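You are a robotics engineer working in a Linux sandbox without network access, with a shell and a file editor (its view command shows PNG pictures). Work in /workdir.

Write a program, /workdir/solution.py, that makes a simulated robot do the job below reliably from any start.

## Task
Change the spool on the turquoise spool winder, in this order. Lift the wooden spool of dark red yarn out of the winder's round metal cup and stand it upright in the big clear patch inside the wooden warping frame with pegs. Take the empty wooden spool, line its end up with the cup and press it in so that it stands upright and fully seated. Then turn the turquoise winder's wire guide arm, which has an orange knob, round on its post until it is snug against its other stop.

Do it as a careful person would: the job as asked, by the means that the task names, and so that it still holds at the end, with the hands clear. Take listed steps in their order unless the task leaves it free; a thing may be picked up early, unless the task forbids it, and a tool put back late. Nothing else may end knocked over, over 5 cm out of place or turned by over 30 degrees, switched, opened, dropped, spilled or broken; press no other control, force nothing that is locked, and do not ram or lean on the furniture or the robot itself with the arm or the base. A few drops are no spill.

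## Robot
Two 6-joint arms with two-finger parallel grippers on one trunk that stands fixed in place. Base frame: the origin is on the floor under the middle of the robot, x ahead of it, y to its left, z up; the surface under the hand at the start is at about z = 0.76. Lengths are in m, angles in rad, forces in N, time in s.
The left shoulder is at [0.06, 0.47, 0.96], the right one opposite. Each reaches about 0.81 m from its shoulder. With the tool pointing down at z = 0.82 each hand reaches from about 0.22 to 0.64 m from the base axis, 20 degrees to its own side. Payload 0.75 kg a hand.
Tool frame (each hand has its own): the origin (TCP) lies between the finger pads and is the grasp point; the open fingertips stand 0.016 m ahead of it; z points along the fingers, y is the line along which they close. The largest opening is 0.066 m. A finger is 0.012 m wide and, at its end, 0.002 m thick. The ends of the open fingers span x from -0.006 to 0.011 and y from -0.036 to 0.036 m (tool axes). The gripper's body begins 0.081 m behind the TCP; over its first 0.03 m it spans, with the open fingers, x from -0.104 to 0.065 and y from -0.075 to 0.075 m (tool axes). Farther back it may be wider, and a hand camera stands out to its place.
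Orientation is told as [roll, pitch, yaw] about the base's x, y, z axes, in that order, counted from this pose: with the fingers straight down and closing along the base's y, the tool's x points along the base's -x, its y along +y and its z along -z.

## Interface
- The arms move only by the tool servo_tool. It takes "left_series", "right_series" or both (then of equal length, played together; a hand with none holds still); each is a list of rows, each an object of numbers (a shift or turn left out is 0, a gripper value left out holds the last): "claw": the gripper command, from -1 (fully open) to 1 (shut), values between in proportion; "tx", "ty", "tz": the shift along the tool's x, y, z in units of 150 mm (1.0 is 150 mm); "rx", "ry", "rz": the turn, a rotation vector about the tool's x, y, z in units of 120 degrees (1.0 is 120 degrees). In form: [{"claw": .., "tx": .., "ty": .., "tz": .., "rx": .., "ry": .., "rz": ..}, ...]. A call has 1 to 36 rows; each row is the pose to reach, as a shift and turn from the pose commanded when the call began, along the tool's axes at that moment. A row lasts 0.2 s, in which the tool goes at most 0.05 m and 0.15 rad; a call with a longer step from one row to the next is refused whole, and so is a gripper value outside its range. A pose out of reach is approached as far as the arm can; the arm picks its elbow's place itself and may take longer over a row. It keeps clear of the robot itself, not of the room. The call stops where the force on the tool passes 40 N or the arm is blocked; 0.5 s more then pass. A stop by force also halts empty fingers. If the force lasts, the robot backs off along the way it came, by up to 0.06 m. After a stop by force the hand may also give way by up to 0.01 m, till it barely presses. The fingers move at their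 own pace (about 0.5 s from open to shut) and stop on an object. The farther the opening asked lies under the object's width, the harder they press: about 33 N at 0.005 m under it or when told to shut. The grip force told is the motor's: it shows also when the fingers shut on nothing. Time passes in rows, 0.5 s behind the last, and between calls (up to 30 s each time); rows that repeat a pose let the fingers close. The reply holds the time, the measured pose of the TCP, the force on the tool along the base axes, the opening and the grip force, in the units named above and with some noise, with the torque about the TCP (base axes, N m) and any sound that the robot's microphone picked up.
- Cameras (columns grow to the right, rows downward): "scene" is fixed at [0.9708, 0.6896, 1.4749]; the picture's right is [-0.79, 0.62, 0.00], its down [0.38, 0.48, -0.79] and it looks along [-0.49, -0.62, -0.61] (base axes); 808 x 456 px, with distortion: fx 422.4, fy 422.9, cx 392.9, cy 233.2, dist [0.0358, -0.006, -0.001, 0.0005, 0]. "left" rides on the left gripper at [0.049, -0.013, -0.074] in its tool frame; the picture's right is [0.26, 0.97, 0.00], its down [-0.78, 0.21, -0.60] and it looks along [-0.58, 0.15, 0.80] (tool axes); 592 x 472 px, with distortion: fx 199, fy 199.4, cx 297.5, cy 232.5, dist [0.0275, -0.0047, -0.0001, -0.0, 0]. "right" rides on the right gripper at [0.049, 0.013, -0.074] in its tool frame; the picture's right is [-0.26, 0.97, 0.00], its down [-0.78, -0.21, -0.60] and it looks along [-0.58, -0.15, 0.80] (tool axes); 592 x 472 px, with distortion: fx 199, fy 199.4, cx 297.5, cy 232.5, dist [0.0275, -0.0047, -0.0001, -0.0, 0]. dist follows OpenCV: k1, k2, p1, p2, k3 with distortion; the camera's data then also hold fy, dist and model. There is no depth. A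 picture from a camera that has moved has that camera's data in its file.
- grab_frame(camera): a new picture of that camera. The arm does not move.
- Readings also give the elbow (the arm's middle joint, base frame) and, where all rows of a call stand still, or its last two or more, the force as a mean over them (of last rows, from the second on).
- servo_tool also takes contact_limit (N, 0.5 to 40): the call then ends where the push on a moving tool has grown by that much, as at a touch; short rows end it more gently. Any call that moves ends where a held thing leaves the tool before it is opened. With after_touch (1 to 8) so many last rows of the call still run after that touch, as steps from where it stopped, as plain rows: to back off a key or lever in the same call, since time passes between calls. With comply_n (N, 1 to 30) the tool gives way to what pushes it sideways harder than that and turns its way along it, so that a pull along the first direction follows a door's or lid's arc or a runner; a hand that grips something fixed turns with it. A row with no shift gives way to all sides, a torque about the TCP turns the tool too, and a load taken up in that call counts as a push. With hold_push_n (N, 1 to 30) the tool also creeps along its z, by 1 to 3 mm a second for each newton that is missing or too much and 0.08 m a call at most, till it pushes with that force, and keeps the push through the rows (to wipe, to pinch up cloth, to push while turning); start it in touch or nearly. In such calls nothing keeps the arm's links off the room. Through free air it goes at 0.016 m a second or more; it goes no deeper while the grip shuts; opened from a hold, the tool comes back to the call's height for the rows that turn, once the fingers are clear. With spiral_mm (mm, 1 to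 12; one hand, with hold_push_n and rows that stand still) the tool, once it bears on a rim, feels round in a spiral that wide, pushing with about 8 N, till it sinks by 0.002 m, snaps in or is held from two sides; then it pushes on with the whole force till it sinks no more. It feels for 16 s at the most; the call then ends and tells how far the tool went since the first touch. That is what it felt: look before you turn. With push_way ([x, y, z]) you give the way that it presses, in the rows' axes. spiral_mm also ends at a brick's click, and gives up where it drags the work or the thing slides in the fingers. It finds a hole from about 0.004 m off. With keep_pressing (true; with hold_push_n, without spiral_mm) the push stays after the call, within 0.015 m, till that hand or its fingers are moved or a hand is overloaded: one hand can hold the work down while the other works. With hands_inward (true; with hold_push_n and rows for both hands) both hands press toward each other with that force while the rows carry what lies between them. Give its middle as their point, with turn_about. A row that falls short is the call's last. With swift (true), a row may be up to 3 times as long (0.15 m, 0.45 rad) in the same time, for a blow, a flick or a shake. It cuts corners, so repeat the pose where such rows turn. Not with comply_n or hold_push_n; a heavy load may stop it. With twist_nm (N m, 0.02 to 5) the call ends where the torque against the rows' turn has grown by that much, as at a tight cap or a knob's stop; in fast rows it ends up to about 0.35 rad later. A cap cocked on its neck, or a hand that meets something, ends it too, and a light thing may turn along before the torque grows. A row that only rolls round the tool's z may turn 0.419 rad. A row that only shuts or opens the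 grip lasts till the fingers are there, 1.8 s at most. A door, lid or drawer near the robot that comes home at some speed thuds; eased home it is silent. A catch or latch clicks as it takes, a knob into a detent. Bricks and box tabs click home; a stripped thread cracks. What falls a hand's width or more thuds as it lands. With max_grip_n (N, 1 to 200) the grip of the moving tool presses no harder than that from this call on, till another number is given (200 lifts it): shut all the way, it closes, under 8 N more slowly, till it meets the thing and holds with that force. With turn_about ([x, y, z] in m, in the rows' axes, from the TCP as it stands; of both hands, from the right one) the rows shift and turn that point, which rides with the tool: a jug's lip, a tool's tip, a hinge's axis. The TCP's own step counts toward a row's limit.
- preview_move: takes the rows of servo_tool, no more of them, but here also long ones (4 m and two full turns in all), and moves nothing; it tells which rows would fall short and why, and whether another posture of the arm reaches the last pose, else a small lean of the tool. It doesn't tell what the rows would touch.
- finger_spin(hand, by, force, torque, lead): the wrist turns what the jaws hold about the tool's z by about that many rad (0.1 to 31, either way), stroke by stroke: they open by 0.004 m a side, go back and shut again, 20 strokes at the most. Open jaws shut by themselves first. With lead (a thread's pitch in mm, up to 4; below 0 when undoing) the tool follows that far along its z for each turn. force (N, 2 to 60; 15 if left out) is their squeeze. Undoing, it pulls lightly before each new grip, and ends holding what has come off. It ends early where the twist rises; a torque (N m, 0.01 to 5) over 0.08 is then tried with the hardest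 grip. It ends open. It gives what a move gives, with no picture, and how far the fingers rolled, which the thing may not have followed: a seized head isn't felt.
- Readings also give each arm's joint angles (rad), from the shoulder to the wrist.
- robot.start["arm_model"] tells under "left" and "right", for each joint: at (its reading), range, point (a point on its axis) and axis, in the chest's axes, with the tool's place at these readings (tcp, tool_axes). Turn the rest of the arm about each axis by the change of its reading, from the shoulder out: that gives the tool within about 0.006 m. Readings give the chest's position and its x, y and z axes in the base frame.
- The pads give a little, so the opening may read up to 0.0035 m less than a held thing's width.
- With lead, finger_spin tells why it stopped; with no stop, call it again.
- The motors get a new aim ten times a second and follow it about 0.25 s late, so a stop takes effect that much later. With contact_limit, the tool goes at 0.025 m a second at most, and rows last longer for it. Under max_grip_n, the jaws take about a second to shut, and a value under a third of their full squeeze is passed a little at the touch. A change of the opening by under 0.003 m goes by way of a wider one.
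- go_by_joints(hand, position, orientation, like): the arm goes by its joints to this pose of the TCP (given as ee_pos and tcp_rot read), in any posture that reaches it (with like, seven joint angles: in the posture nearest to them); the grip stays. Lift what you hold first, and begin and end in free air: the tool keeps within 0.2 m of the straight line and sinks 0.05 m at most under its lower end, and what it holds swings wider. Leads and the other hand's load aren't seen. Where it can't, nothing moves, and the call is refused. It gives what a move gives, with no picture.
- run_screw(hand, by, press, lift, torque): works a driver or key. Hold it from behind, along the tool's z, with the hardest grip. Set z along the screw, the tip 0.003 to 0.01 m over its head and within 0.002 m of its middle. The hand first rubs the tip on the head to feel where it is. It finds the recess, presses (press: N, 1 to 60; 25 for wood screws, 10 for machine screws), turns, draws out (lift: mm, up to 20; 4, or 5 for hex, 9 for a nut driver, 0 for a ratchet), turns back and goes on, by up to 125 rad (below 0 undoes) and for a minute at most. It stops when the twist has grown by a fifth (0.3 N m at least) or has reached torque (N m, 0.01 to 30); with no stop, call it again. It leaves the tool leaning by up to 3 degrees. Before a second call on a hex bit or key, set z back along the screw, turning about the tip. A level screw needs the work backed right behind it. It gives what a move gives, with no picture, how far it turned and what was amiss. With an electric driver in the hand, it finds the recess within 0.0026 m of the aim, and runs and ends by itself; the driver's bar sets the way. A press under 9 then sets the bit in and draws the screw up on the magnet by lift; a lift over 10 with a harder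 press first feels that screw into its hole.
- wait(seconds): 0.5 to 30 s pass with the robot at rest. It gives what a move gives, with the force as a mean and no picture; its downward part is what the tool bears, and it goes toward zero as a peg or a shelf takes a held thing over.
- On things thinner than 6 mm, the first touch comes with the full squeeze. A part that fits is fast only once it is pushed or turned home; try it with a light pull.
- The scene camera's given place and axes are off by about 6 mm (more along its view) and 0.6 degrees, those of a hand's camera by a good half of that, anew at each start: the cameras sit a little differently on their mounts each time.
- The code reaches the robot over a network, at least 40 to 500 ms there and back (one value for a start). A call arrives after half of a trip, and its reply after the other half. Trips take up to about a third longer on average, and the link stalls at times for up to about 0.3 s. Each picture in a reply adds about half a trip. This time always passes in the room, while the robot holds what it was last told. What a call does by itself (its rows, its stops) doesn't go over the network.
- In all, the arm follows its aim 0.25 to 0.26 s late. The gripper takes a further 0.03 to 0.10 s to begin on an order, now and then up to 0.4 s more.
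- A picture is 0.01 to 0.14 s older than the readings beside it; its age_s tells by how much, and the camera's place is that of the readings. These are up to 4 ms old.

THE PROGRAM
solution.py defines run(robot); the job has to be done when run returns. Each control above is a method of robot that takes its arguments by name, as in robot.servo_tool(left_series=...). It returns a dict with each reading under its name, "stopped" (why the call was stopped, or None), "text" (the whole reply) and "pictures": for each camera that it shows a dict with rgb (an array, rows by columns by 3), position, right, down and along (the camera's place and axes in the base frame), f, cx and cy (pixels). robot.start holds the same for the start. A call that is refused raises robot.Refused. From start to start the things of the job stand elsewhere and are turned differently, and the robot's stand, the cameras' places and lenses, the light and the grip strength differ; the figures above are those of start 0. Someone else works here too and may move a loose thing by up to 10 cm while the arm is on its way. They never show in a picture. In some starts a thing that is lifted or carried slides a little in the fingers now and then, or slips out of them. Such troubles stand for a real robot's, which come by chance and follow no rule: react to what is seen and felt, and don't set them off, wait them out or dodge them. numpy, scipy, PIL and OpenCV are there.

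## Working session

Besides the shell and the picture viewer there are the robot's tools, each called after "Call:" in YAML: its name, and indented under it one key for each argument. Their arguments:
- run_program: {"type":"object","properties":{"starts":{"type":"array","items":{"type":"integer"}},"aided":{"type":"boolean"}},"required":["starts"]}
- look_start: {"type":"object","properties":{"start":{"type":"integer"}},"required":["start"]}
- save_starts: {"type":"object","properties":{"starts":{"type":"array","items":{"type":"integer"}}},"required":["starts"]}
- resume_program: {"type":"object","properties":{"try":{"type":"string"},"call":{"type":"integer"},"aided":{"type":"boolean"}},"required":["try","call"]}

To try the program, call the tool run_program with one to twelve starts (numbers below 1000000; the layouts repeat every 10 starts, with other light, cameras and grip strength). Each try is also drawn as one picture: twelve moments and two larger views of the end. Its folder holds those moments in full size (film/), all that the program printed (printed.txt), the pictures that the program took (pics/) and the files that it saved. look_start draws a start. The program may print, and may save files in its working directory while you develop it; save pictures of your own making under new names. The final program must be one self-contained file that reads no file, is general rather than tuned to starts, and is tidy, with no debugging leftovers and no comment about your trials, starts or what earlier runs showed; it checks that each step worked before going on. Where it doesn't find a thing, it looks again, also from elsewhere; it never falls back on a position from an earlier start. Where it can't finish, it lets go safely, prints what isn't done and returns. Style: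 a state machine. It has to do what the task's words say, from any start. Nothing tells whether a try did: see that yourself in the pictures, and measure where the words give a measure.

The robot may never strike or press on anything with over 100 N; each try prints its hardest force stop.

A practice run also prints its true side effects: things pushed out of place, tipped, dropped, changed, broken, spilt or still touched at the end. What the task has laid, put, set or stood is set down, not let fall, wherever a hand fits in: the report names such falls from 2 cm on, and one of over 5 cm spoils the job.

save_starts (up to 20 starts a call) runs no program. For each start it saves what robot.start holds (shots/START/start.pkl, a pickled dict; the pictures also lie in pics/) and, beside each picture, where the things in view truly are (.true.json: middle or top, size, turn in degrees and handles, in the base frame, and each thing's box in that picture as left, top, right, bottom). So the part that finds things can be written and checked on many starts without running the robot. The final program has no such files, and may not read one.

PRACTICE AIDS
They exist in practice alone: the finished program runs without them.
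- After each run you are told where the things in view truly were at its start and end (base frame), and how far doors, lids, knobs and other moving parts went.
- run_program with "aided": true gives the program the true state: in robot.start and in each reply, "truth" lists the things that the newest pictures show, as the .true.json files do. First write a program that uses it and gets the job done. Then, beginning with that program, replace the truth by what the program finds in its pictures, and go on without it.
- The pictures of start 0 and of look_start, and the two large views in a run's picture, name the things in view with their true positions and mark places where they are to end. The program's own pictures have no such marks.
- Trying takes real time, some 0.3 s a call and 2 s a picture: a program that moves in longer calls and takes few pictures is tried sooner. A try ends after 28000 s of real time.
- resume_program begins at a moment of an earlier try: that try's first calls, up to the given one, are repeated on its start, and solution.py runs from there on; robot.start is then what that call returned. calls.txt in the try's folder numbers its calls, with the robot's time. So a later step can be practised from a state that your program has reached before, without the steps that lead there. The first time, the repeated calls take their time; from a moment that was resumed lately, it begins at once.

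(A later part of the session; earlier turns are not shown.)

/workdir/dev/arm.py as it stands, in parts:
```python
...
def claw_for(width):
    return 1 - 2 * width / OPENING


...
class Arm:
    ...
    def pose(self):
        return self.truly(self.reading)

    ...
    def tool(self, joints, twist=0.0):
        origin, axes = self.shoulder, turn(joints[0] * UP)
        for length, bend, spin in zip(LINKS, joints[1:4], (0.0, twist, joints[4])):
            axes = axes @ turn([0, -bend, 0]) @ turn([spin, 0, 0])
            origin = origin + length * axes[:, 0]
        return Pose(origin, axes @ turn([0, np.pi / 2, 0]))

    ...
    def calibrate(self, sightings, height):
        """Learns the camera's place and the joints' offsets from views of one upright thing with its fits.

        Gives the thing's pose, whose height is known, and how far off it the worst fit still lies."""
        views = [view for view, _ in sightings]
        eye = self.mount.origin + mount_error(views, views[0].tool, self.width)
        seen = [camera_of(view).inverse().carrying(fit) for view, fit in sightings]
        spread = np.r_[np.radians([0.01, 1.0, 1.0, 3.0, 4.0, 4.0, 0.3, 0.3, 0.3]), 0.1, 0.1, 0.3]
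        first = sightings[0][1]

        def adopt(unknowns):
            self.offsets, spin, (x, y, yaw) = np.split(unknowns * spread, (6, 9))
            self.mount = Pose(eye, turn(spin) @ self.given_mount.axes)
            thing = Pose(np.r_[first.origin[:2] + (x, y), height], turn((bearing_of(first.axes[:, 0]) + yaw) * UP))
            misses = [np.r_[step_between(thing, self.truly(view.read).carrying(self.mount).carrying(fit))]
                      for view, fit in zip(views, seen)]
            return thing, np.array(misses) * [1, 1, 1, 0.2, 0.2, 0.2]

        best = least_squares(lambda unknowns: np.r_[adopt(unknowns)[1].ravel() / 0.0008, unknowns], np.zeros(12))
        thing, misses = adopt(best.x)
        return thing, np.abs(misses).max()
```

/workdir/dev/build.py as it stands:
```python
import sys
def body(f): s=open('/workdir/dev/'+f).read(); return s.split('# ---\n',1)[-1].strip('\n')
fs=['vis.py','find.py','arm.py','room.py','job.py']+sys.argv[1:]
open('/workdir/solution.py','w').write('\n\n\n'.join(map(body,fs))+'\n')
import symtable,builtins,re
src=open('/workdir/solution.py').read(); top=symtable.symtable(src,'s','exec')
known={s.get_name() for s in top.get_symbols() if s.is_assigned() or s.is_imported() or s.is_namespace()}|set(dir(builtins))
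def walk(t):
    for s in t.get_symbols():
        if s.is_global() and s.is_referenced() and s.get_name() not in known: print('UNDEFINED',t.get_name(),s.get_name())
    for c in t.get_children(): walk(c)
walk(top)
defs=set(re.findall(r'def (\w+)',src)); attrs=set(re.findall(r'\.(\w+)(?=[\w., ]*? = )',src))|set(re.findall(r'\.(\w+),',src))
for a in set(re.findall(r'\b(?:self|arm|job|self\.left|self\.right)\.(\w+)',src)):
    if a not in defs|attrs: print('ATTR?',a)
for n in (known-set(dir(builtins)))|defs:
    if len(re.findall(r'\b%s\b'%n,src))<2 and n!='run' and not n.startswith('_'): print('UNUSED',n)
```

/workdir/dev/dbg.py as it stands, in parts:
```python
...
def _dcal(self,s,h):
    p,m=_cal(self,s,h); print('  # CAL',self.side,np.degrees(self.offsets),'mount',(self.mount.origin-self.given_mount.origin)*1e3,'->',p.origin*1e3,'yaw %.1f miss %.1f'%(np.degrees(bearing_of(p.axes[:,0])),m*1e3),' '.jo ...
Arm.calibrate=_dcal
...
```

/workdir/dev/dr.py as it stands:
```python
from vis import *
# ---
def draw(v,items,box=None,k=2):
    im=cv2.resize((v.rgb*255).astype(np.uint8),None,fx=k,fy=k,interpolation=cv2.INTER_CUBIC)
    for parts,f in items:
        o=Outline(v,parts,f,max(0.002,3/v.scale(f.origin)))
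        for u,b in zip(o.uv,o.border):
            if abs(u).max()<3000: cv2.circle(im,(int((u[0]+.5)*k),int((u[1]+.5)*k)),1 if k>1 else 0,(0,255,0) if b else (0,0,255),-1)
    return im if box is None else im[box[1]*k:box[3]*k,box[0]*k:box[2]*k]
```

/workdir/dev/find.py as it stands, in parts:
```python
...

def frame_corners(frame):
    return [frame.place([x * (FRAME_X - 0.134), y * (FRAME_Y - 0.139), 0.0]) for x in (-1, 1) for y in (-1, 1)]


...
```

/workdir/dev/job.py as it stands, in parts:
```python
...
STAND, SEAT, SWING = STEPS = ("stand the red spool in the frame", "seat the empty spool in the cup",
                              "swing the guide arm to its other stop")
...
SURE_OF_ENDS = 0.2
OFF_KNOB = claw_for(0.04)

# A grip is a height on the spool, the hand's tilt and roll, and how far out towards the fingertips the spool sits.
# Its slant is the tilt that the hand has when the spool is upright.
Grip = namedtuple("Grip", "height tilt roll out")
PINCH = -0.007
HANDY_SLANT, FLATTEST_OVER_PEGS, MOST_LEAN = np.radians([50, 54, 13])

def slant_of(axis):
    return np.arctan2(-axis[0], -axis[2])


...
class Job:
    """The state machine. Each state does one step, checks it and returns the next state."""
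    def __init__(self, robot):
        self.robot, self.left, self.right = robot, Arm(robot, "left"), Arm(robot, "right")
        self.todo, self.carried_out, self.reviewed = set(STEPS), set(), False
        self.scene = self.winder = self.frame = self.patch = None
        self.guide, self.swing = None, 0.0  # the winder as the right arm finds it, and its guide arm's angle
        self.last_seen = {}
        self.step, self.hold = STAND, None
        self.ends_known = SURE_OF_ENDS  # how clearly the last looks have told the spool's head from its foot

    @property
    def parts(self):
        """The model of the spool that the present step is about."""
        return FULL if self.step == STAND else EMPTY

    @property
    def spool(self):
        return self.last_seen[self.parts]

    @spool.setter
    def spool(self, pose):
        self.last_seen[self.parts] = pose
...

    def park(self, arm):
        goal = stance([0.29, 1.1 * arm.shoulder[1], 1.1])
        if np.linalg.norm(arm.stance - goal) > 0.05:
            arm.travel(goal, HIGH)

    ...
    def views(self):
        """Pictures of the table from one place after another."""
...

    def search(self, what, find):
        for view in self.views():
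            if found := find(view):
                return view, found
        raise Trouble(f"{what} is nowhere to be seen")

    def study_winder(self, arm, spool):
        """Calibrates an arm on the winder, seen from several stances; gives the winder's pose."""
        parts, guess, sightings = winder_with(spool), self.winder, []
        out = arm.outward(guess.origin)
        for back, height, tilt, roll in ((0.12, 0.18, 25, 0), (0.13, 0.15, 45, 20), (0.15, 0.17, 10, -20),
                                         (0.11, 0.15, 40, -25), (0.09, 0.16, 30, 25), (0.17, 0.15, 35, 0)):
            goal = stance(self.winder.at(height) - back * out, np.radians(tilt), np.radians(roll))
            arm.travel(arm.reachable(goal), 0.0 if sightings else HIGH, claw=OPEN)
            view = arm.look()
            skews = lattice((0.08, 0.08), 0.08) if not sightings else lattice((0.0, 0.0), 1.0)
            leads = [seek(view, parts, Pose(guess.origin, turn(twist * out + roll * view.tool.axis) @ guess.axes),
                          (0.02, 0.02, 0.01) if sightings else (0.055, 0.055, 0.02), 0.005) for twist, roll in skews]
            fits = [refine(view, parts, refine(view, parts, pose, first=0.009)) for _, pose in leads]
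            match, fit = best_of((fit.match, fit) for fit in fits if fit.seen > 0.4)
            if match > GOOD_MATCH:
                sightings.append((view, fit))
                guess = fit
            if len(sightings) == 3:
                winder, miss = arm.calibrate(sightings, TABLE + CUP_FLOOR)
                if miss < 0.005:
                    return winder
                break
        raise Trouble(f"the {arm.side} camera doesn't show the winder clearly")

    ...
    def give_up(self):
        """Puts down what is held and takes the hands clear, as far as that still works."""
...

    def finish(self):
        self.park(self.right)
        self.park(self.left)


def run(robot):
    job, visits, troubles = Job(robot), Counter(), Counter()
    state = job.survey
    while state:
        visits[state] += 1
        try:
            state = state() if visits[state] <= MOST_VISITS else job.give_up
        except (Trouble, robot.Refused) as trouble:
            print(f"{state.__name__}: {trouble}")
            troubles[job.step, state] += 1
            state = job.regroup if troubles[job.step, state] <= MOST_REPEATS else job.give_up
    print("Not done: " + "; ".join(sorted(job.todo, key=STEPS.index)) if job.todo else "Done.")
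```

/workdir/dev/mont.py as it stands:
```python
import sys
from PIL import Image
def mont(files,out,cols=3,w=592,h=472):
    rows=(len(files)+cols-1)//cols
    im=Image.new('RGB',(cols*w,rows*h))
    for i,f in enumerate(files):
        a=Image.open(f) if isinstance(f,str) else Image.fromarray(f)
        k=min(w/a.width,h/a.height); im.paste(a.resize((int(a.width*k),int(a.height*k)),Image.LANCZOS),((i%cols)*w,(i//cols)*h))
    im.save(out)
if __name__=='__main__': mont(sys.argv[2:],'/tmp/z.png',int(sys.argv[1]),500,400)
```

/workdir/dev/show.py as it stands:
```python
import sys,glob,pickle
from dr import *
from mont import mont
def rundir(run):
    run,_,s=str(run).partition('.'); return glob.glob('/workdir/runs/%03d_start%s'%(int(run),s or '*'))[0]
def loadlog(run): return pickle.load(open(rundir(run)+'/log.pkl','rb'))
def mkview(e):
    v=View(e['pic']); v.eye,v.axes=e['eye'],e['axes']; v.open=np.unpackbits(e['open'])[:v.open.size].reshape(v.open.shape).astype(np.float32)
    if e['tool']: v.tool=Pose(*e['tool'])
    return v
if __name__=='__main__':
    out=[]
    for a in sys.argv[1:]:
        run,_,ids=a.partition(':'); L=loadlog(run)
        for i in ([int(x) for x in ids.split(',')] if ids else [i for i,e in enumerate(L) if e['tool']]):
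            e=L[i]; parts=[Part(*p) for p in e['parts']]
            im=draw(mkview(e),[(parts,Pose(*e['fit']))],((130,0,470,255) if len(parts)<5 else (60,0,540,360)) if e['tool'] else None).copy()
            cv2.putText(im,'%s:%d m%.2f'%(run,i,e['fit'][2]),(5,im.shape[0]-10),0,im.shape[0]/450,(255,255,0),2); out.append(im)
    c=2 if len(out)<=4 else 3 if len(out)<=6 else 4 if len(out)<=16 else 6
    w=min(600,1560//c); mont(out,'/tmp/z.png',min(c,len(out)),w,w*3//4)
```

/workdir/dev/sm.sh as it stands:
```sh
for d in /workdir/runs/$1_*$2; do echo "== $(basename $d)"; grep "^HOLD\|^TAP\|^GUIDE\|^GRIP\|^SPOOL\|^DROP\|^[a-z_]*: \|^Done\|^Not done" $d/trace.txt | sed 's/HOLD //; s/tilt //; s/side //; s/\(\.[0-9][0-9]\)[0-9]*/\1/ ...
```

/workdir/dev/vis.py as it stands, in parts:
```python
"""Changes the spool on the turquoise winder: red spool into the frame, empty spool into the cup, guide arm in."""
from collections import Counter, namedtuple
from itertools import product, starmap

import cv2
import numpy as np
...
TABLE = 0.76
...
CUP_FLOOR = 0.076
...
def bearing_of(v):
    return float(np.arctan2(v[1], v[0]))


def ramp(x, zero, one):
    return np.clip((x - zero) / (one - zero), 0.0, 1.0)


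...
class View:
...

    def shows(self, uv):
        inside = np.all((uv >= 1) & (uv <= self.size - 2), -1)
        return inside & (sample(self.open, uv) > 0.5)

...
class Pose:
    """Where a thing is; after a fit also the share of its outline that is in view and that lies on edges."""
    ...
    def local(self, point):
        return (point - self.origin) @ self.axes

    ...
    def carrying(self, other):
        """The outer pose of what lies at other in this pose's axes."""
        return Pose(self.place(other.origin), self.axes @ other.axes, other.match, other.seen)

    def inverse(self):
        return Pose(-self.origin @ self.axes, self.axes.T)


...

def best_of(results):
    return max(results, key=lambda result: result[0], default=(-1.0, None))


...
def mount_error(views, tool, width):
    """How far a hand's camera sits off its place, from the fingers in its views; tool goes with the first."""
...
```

```bash
cd /workdir/runs; awk '/STATE reach_guide/{f=1} f{print}' 023_start115/trace.txt | cut -c1-170 | awk '!/^fit/ || !s[$3 $(NF-1)]++' | head -90; grep -h "CAL" 01[6-9]_*/trace.txt 02*/trace.txt | awk '{for(i=1;i<=NF;i++) if($i=="miss") print $2,$(i+1)}' | sort -k1,1 -k2,2n | awk '{a[$1]=a[$1]" "$2} END{for(k in a) print k,a[k]}'
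```

```text
STATE reach_guide cpu 23
l go t144.5 [290.6 516.6 1098.9 0.1 0.1] miss [0.6 -0.4 -1.1] F [-6 -3 -7] w65.7/0 
r go t149.6 [395.6 -113.4 1015.5 25.2 0. ] miss [0.4 0.2 -0.5] F [6 7 4] w66.0/0 g0.0
fit 93 v28 8 grey [478.5 -25.6 838.6] [0.9 0.6 1.2] m0.69 s0.93
fit 95 v28 8 grey [478.5 -25.6 838.5] [0.9 0.6 1.2] m0.68 s0.93
r go t156.0 [390.5 -119.5 983.7 44.8 19.9] miss [2.1 1.4 -2.3] F [5 4 -4] w66.0/0 g0.0
fit 111 v29 8 grey [483.6 -30.2 840. ] [3. -0.9 -0.1] m0.58 s0.81
fit 112 v29 8 grey [483.7 -30.2 840. ] [3.1 -1.1 0. ] m0.59 s0.82
r go t160.2 [374.1 -135.8 1008.5 10.3 -19.8] miss [-0.6 -0.3 2.5] F [-8 -9 -6] w66.0/0 g0.0
fit 113 v30 8 grey [474.7 -23.6 838.3] [1.3 1.3 1.4] m0.66 s0.88
CAL right [0. 0.2 0.2 -1.3 1.6 -1.6] mount [1.6 -1.6 1.2] -> [484.2 -40.7 836. ] yaw -0.4 miss 5.8 0.69 0.59 0.66
reach_guide: the right camera doesn't show the winder clearly
STATE regroup cpu 27
STATE next_step cpu 27
STATE reach_guide cpu 27
r go t163.9 [395.5 -113.6 1015.1 25. 0. ] miss [0.3 0. -0.9] F [4 4 1] w66.0/0 g0.0
fit 115 v31 8 grey [484.4 -41.7 835.6] [-0.9 0.2 -0.3] m0.77 s0.94
fit 116 v31 8 grey [484.3 -41.7 835.5] [-0.9 0.2 -0.3] m0.76 s0.94
r go t170.4 [389.5 -119.1 984.9 44.9 20.2] miss [1.1 1.8 -1.1] F [5 6 0] w66.0/0 g0.0
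fit 133 v32 8 grey [484. -41.7 834.3] [-0.9 0.5 -0.7] m0.62 s0.82
r go t174.5 [373.6 -135.6 1009.8 10.5 -19.9] miss [-1.1 -0.1 3.8] F [-11 -10 -6] w66.0/0 g0.0
fit 135 v33 8 grey [483.7 -40.7 836.9] [-0.6 0.3 -0.1] m0.65 s0.91
fit 136 v33 8 grey [483.6 -40.7 836.9] [-0.6 0.3 -0.1] m0.66 s0.91
CAL right [-0. -0. 0. -0.2 1.8 -2. ] mount [1.4 -1. 1.4] -> [486.3 -36.3 836. ] yaw -0.2 miss 0.7 0.76 0.62 0.66
STATE check_guide cpu 31
r go t179.5 [453.3 -134.7 995.1 0.7 37.8] miss [1.1 0.9 5. ] F [-15 -12 -6] w66.0/0 g0.0
fit 137 v34 7 grey [486.4 -37.7 834.2] [-0.1 0. -0.2] m0.66 s0.69
GUIDE 0.90 0
STATE swing_guide cpu 32
r go t182.4 [483. -136.9 963.3 0.2 37.4] miss [0.6 -0.1 -0.1] F [0 0 0] w44.9/0 g0.0
r go t184.7 [482.1 -137.3 925.7 -0.3 37.8] miss [-0.2 -0.4 -2.7] F [-10 -8 -6] w44.9/0 g0.0
r rest t187.0 [482.2 -135.8 925.8 -0. 38. ] F [10 8 2] w21.8/10 g-0.0
r go t191.2 [451.6 -88.2 925.7 0.3 -24. ] miss [0.6 2.8 -2.7] F [20 21 6] w21.8/10 g64.8
r go t193.1 [449.1 -87.1 926. 0.2 -26.7] miss [0.1 3.1 -2.4] F [13 13 2] w21.8/10 g67.8
r go t195.0 [447.4 -86.4 925.9 0.4 -28.7] miss [0.5 3.1 -2.5] F [20 21 7] w21.8/10 g69.9
r go t196.8 [443.9 -85.5 925.8 0.1 -31. ] miss [-0.9 3.4 -2.6] F [6 8 -1] w21.8/10 {'heard': 'click'} g73.9
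r go t198.7 [442.6 -85.5 925.9 0.3 -33.1] miss [-0.1 2.9 -2.5] F [-2 -1 -1] w21.8/10 g75.0
r rest t200.1 [443.1 -86.3 926. 0.4 -33.3] F [-1 0 -1] w39.6/0 g75.0
r go t203.0 [432.8 -95.7 988.2 -0.1 -33.2] miss [0.6 1.5 -7.8] F [12 11 3] w39.6/0 g75.0
STATE check_guide cpu 32
r go t207.7 [453.3 -136. 984. -0.4 37.6] miss [0.9 0.8 -4.4] F [5 4 1] w65.7/0 g75.0
fit 138 v35 7 grey [486.1 -37.7 834.6] [-0. 0.1 -0.1] m0.60 s0.60
GUIDE 0.75 77
STATE next_step cpu 33
STATE review cpu 33
STATE finish cpu 33
r go t213.6 [292.1 -516.7 1098.4 -0.3 0.1] miss [2.1 0.3 -1.6] F [6 0 0] w65.7/0 g75.0
fit 139 v36 3 yarn [763.8 370.8 755.7] [0.4 0.7 57.3] m0.72 s1.00
fit 140 v36 3 wood [495.7 -23.4 847.7] [-0.1 -0.1 57.3] m0.64 s1.00
STATE next_step cpu 33
STATE finish cpu 33
Done.
left  0.3 0.4 0.4 0.4 0.4 0.4 0.4 0.4 0.5 0.5 0.5 0.5 0.5 0.5 0.5 0.5 0.5 0.6 0.6 0.6 0.6 0.6 0.6 0.6 0.6 0.7 0.7 0.8 0.8 1.5
right  0.2 0.3 0.4 0.4 0.4 0.4 0.5 0.6 0.6 0.7 0.8 0.8 1.1 1.2 1.2 5.8
```

```bash
cd /workdir/dev; export OMP_NUM_THREADS=1; python3 show.py 23.115:94,112,114,134; cat > m3.py <<'E'
from show import *
L=loadlog('23.115')
for i in (94,112,114,116,134,136):
    e=L[i]; cam=Pose(e['eye'],e['axes'].T); f=cam.inverse().carrying(Pose(*e['fit'])); 
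    rd=Pose(*e['read'])
    if i==94: M=Pose(*e['tool']).inverse().carrying(cam)
    w=rd.carrying(M).carrying(f)
    print(i,e['n'],(w.origin*1e3).round(1),np.degrees(Rot.from_matrix(w.axes).as_rotvec()).round(2),round(e['fit'][2],2))
E
python3 m3.py
```

```text
94 28 [478.5 -25.5 838.5] [0.92 0.57 1.2 ] 0.69
112 29 [483.7 -30.2 840. ] [ 3.08 -1.07  0.  ] 0.59
114 30 [474.7 -23.5 838.3] [1.34 1.3  1.42] 0.66
116 31 [478.6 -25.8 838.2] [0.88 0.66 1.17] 0.76
134 32 [482.9 -31.9 839.5] [0.51 0.3  0.2 ] 0.62
136 33 [474.8 -23.3 838.2] [1.36 1.25 1.43] 0.66
```

View /tmp/z.png

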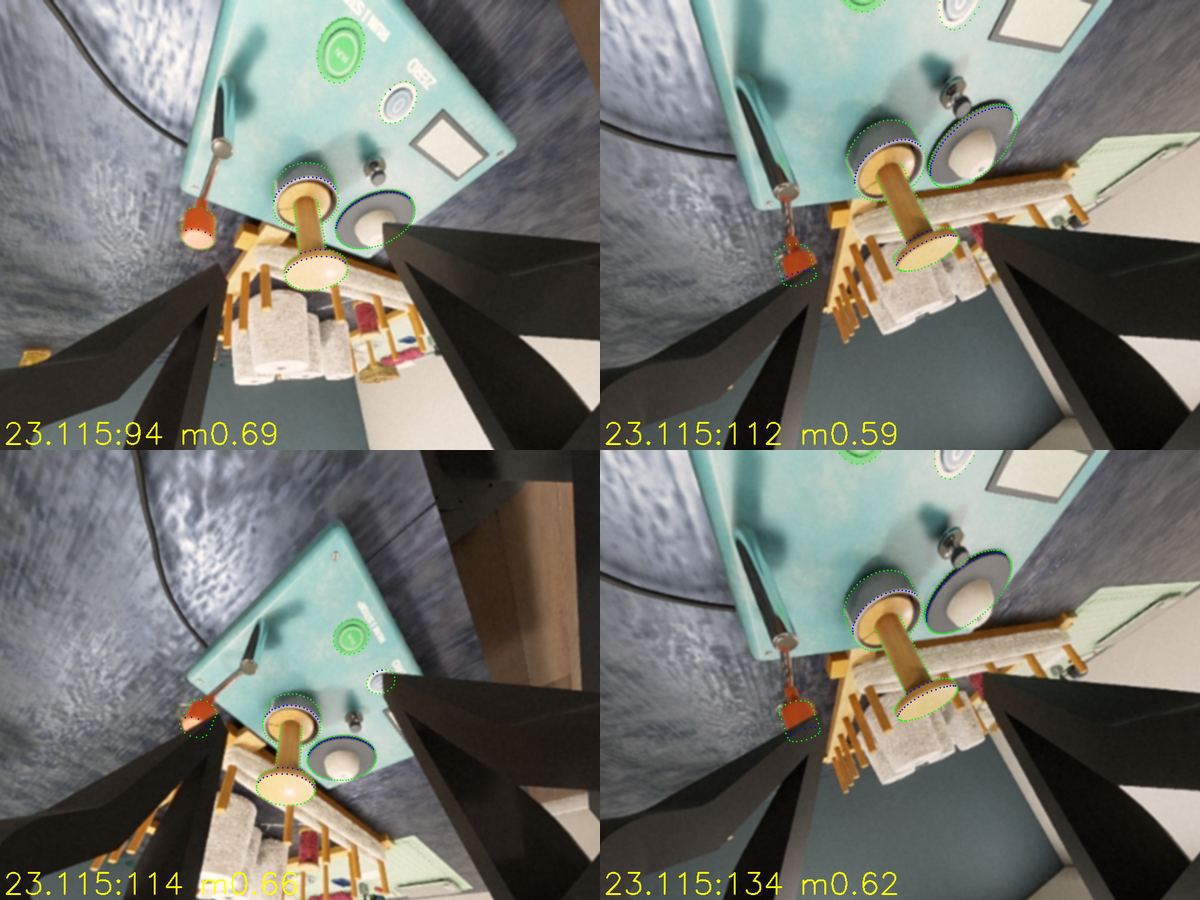

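```bash
cd /workdir/dev; export OMP_NUM_THREADS=1
python3 - <<'E'
def sub(f,a,b):
    s=open(f).read(); assert s.count(a)==1,(f,a,s.count(a)); open(f,'w').write(s.replace(a,b))
sub('job.py','''        for back, height, tilt, roll in ((0.12, 0.18, 25, 0), (0.13, 0.15, 45, 20), (0.15, 0.17, 10, -20),
                                         (0.11, 0.15, 40, -25), (0.09, 0.16, 30, 25), (0.17, 0.15, 35, 0)):
''','''        for count, (back, height, tilt, roll) in enumerate(LOOKOUTS):
''')
sub('job.py','''                winder, miss = arm.calibrate(sightings, TABLE + CUP_FLOOR)
                if miss < 0.005:
                    return winder
                break
''','''                guess, misses = arm.calibrate(sightings, TABLE + CUP_FLOOR)
                if misses.max() < 0.001 * count:
                    return guess
                del sightings[np.argmax(misses)]
''')
sub('job.py','''"""Calibrates an arm on the winder, seen from several stances; gives the winder's pose."""''',
 '''"""Calibrates an arm on three views of the winder that agree; gives the winder's pose."""''')
sub('job.py','''OFF_KNOB = claw_for(0.04)
''','''OFF_KNOB = claw_for(0.04)

# Where a hand goes to look at the winder: how far short of the cup and over it, and its tilt and roll in degrees.
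LOOKOUTS = ((0.12, 0.18, 25, 0), (0.13, 0.15, 45, 20), (0.15, 0.17, 10, -20),
            (0.11, 0.15, 40, -25), (0.09, 0.16, 30, 25), (0.17, 0.15, 35, 0))
''')
sub('arm.py','eye = self.mount.origin + mount_error(','eye = views[0].tool.local(views[0].eye) + mount_error(')
sub('arm.py','and how far off it the worst fit still lies','and how far off it each fit still lies')
sub('arm.py','return thing, np.abs(misses).max()','return thing, np.abs(misses).max(1)')
sub('dbg.py',"bearing_of(p.axes[:,0])),m*1e3)","bearing_of(p.axes[:,0])),m.max()*1e3)")
E
python3 build.py dbg.py
```

```text
ATTR? _goal
```

Call:
run_program:
  starts: [115]

```text
start 115: the program ran to its end; ended at 202 s after 93 calls; force stops 0; side effects: none; picture: runs/024_start115/film.png
truly, at the start (base frame, m): full spool middle [0.48, -0.03, 0.887], turned -90.0 degrees; space inside the warping board top [0.75, 0.37, 0.76], turned -90.0 degrees; empty spool middle [0.506, 0.367, 0.811], turned -13.0 degrees; spool winder chuck top [0.48, -0.03, 0.836], turned -90.0 degrees; spool winder guide arm middle [0.455, -0.135, 0.89], turned to 0.0 degrees (shut 0.0, open 75.0); counter zero key middle [0.37, -0.005, 0.824], slid to -0.0 (shut 0.0, open 0.002); spool winder middle [0.44, 0.0, 0.808], turned -90.0 degrees; spool winder run key middle [0.37, -0.07, 0.824], slid to -0.0 (shut 0.0, open 0.002); spool winder chuck middle [0.48, -0.03, 0.835], turned to -0.0 degrees (shut 0.0, open 360.0); ball winder crank middle [0.61, -0.97, 0.823], turned to 0.0 degrees (shut 0.0, open 360.0); taut yarn hank middle [0.626, 0.25, 0.813], turned -90.0 degrees
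truly, at the end (base frame, m): full spool middle [0.761, 0.37, 0.812], turned -48.0 degrees; empty spool middle [0.481, -0.032, 0.887], turned -50.0 degrees; spool winder chuck top [0.48, -0.03, 0.836], turned -90.0 degrees; spool winder guide arm middle [0.436, -0.111, 0.89], turned to 75.0 degrees (shut 0.0, open 75.0); spool winder cord middle [0.479, -0.308, 0.769]
truly, parts that move: spool winder guide arm turns from 0 (shut) to 75 (open) degrees: 0 at the start, 0 to 75 on the way, 75 at the end; counter zero key slides from 0 (shut) to 2 (open) mm: -0 at the start, -0 to -0 on the way, -0 at the end; spool winder run key slides from 0 (shut) to 2 (open) mm: -0 at the start, -0 to -0 on the way, -0 at the end; spool winder chuck turns from 0 (shut) to 360 (open) degrees: -0 at the start, -0.4 to 1.5 on the way, -0.2 at the end; ball winder crank turns from 0 (shut) to 360 (open) degrees: 0 at the start, 0 to 0 on the way, 0 at the end
Done.
```

```bash
cd /workdir/dev; grep CAL /workdir/runs/024*/trace.txt; sh sm.sh 024; awk '/STATE swing_guide/{f=1} f{print} /STATE check_guide/{if(f) exit}' /workdir/runs/024*/trace.txt | cut -c1-150
```

```text
CAL left [0. 0.3 0. -2. 0.4 0.6] mount [2.2 0.2 -0.4] -> [477.1 -26.1 836. ] yaw 0.5 miss 0.5 0.86 0.94 0.93
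CAL right [0. 0.1 0.4 -1.4 1.7 -1.6] mount [1.6 -1.6 1.2] -> [484.2 -40.5 836. ] yaw -0.5 miss 6.0 0.69 0.58 0.67
CAL right [0. 0.1 -0.1 -0.2 1.9 -1.7] mount [1.6 -1.6 1.2] -> [485.3 -36.5 836. ] yaw -0.3 miss 1.1 0.69 0.67 0.63
== 024_start115
SPOOL [477 -27 886] lean 1 to 125 m0.85;GRIP head t52 r-1 slant 49 gap 60;[1 0 -7] 50 0 m0.86;[1 0 -7] 50 0 m0.85;[0 0 -7] 50 0 m0.88;[0 0 -7] 50 0 m0.88;[1 0 -7] 50 0 m0.83;TAP [755 374 763] gap 6;[1 0 -7] 50 0 m0.83;SPOOL [499 370 812] lean 0 to 73 m0.96;GRIP head t52 r-1 slant 50 gap 73;[0 1 -6] 51 -0 m0.78;[0 1 -6] 51 -0 m0.79;[0 0 -7] 50 -0 m0.91;TAP [480 -29 836] gap 57;[0 0 -7] 53 -0 m0.91;GUIDE 0.92 0;GUIDE 0.77 77;Done.;
STATE swing_guide cpu 26
r go t170.2 [482.5 -136.2 961.5 0. 37.9] miss [1.3 1.1 -1.9] F [14 11 5] w44.9/0 
r go t172.4 [481.8 -136.9 926.9 -0.1 37.9] miss [0.6 0.4 -1.5] F [-5 -4 -2] w44.9/0 
r rest t174.7 [481.5 -135.7 927.2 0.1 37.9] F [-6 -4 0] w21.8/10 
r go t179.0 [450.8 -89.3 927.2 0.6 -24.4] miss [0.7 2. -1.2] F [7 6 0] w21.8/10 
r go t180.8 [447.8 -88.3 927. 0.3 -26.2] miss [-0.2 2.2 -1.4] F [3 3 -1] w21.8/9 
r go t182.7 [444.7 -87.6 927.2 0.1 -28.5] miss [-1.2 2.2 -1.2] F [-6 -5 0] w21.8/10 
r go t184.6 [443.5 -87.2 927.2 0. -30.6] miss [-0.3 2. -1.2] F [-19 -18 -8] w21.8/10 {'heard': 'click'} 
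r go t186.5 [442.3 -86.6 927.1 0.4 -32.7] miss [0.6 2.1 -1.3] F [12 13 3] w21.8/10 
r rest t187.9 [442.3 -86.6 927. 0.4 -32.7] F [6 6 2] w39.6/0 
r go t190.8 [432.6 -96.7 990.8 0.1 -32.8] miss [0.9 0.5 -6.2] F [16 15 7] w39.6/0 
STATE check_guide cpu 26
```

View /workdir/runs/024_start115/film.png

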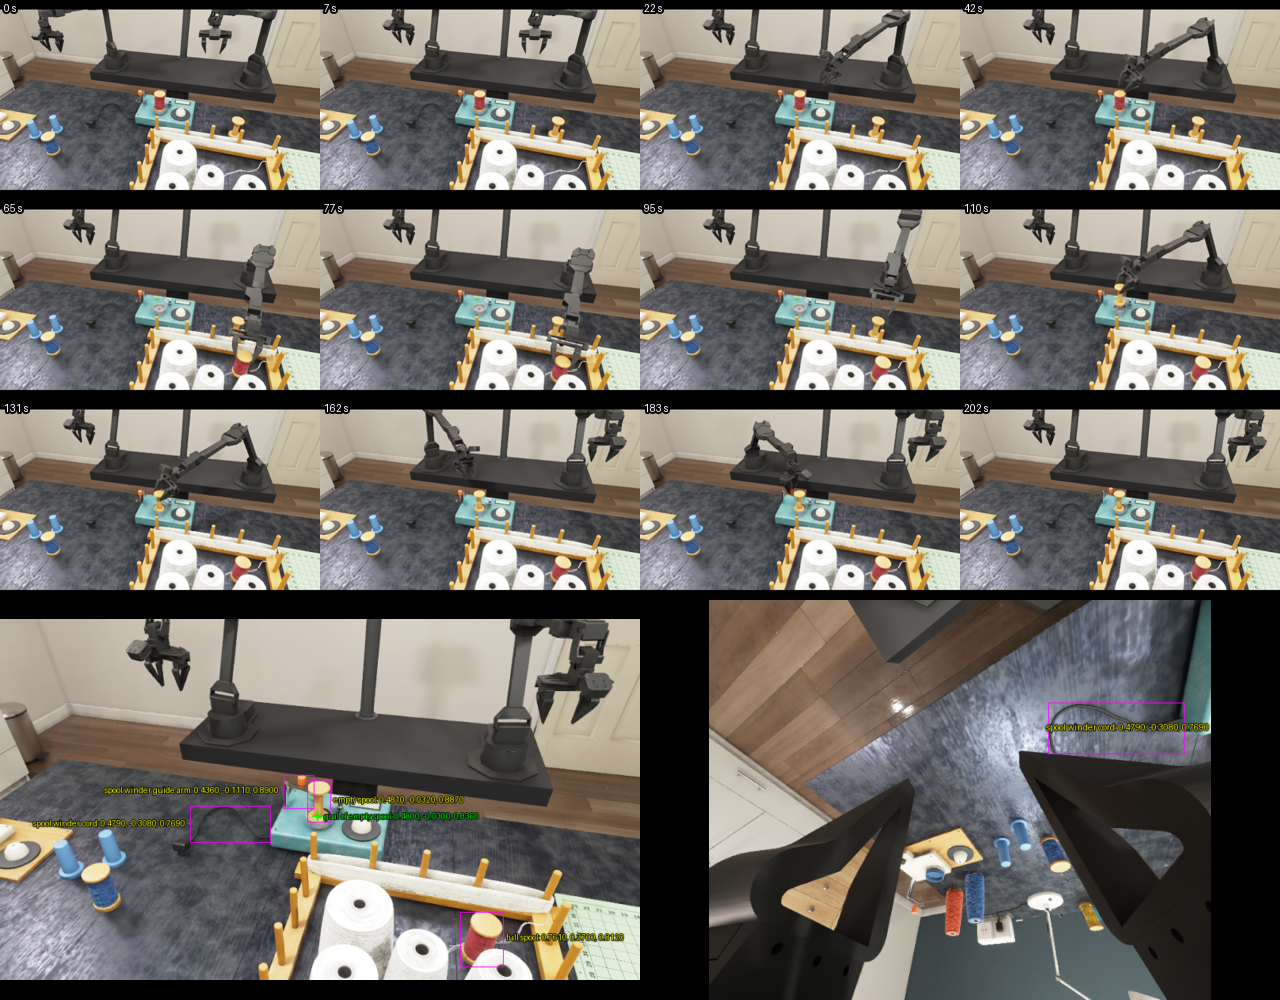

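```bash
cd /workdir/dev; export OMP_NUM_THREADS=1
python3 - <<'E'
def sub(f,a,b):
    s=open(f).read(); assert s.count(a)==1,(f,a,s.count(a)); open(f,'w').write(s.replace(a,b))
def doc(f,head,text):
    ind=' '*(len(head)-len(head.lstrip())+4)
    sub(f,'\n'+head+'\n','\n'+head+'\n'+ind+'"""'+text+'"""\n')
sub('vis.py','''"""Changes the spool on the turquoise winder: red spool into the frame, empty spool into the cup, guide arm in."""''',
'''"""Changes the spool on the turquoise winder: red spool into the frame, empty spool into the cup, guide arm in.

Things are found by fitting the outlines of cylinder models to the pictures. Each arm first calibrates itself on
the winder. The left arm handles the spools and the right one the guide arm. The state machine is the class Job.
"""''')
doc('vis.py','def ramp(x, zero, one):','Rises from 0 to 1 as x goes from zero to one.')
doc('vis.py','def best_of(results):','The pair of score and thing with the highest score.')
doc('vis.py','    def shows(self, uv):','Whether pixel places lie in the picture and aren\'t left out.')
doc('find.py','def frame_corners(frame):','The middles of the four quarters of the table inside the frame.')
doc('job.py','def slant_of(axis):','The tilt of the hand that makes a spool upright whose axis lies so in the tool.')
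doc('job.py','    def park(self, arm):','Takes a hand up and to its own side, out of the way.')
doc('job.py','    def search(self, what, find):','Looks from one place after another till a thing is found; gives the view and the find.')
doc('job.py','    def finish(self):','The last state: both hands go clear.')
doc('job.py','def run(robot):','Steps through the states; trouble leads to regroup, and trouble that keeps coming back to give_up.')
sub('job.py','''    @property
    def spool(self):
''','''    @property
    def spool(self):
        """Where that spool was last seen."""
''')
sub('job.py','''# Its slant is the tilt that the hand has when the spool is upright.
''','')
sub('job.py','''        self.step, self.hold = STAND, None
''','''        self.step = STAND
        self.hold = None  # the held spool's pose in the left tool's axes
''')
E
python3 build.py; awk 'length>120' ../solution.py; wc -l ../solution.py; grep -n "print\|open(\|truth\|pickle" ../solution.py; python3 -m pyflakes ../solution.py 2>&1 | head
```

```text
1284 ../solution.py
1264:                print(f"{state.__name__}: {trouble}")
1281:            print(f"{state.__name__}: {trouble}")
1284:    print("Not done: " + "; ".join(sorted(job.todo, key=STEPS.index)) if job.todo else "Done.")
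python3.13: No module named pyflakes
```

Call:
run_program:
  starts: [300]

```text
start 300: the program ran to its end; ended at 193 s after 91 calls; force stops 0; side effects: none; picture: runs/025_start300/film.png
truly, at the start (base frame, m): full spool middle [0.48, -0.08, 0.887], turned -90.0 degrees; space inside the warping board top [0.75, 0.32, 0.76], turned -90.0 degrees; empty spool middle [0.391, 0.205, 0.811], turned -180.0 degrees; spool winder chuck top [0.48, -0.08, 0.836], turned -90.0 degrees; spool winder guide arm middle [0.455, -0.185, 0.89], turned to 0.0 degrees (shut 0.0, open 75.0); spool winder run key middle [0.37, -0.12, 0.824], slid to -0.0 (shut 0.0, open 0.002); counter zero key middle [0.37, -0.055, 0.824], slid to -0.0 (shut 0.0, open 0.002); spool winder chuck middle [0.48, -0.08, 0.835], turned to -0.0 degrees (shut 0.0, open 360.0); spool winder middle [0.44, -0.05, 0.808], turned -90.0 degrees; spool winder cord middle [0.479, -0.358, 0.769]
truly, at the end (base frame, m): full spool middle [0.76, 0.32, 0.812], turned -50.0 degrees; space inside the warping board top [0.75, 0.32, 0.76], turned -90.0 degrees; empty spool middle [0.479, -0.078, 0.887], turned 164.0 degrees; spool winder chuck top [0.48, -0.08, 0.836], turned -90.0 degrees; spool winder guide arm middle [0.437, -0.161, 0.89], turned to 75.0 degrees (shut 0.0, open 75.0); spool winder cord middle [0.479, -0.358, 0.769]
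truly, parts that move: spool winder guide arm turns from 0 (shut) to 75 (open) degrees: 0 at the start, 0 to 75 on the way, 75 at the end; spool winder run key slides from 0 (shut) to 2 (open) mm: -0 at the start, -0 to -0 on the way, -0 at the end; counter zero key slides from 0 (shut) to 2 (open) mm: -0 at the start, -0 to -0 on the way, -0 at the end; spool winder chuck turns from 0 (shut) to 360 (open) degrees: -0 at the start, -0 to 3.3 on the way, 1.3 at the end
Done.
```

```bash
cd /workdir/dev; cp ../solution.py sol_v5_clean.py
```

```text
(no output)
```

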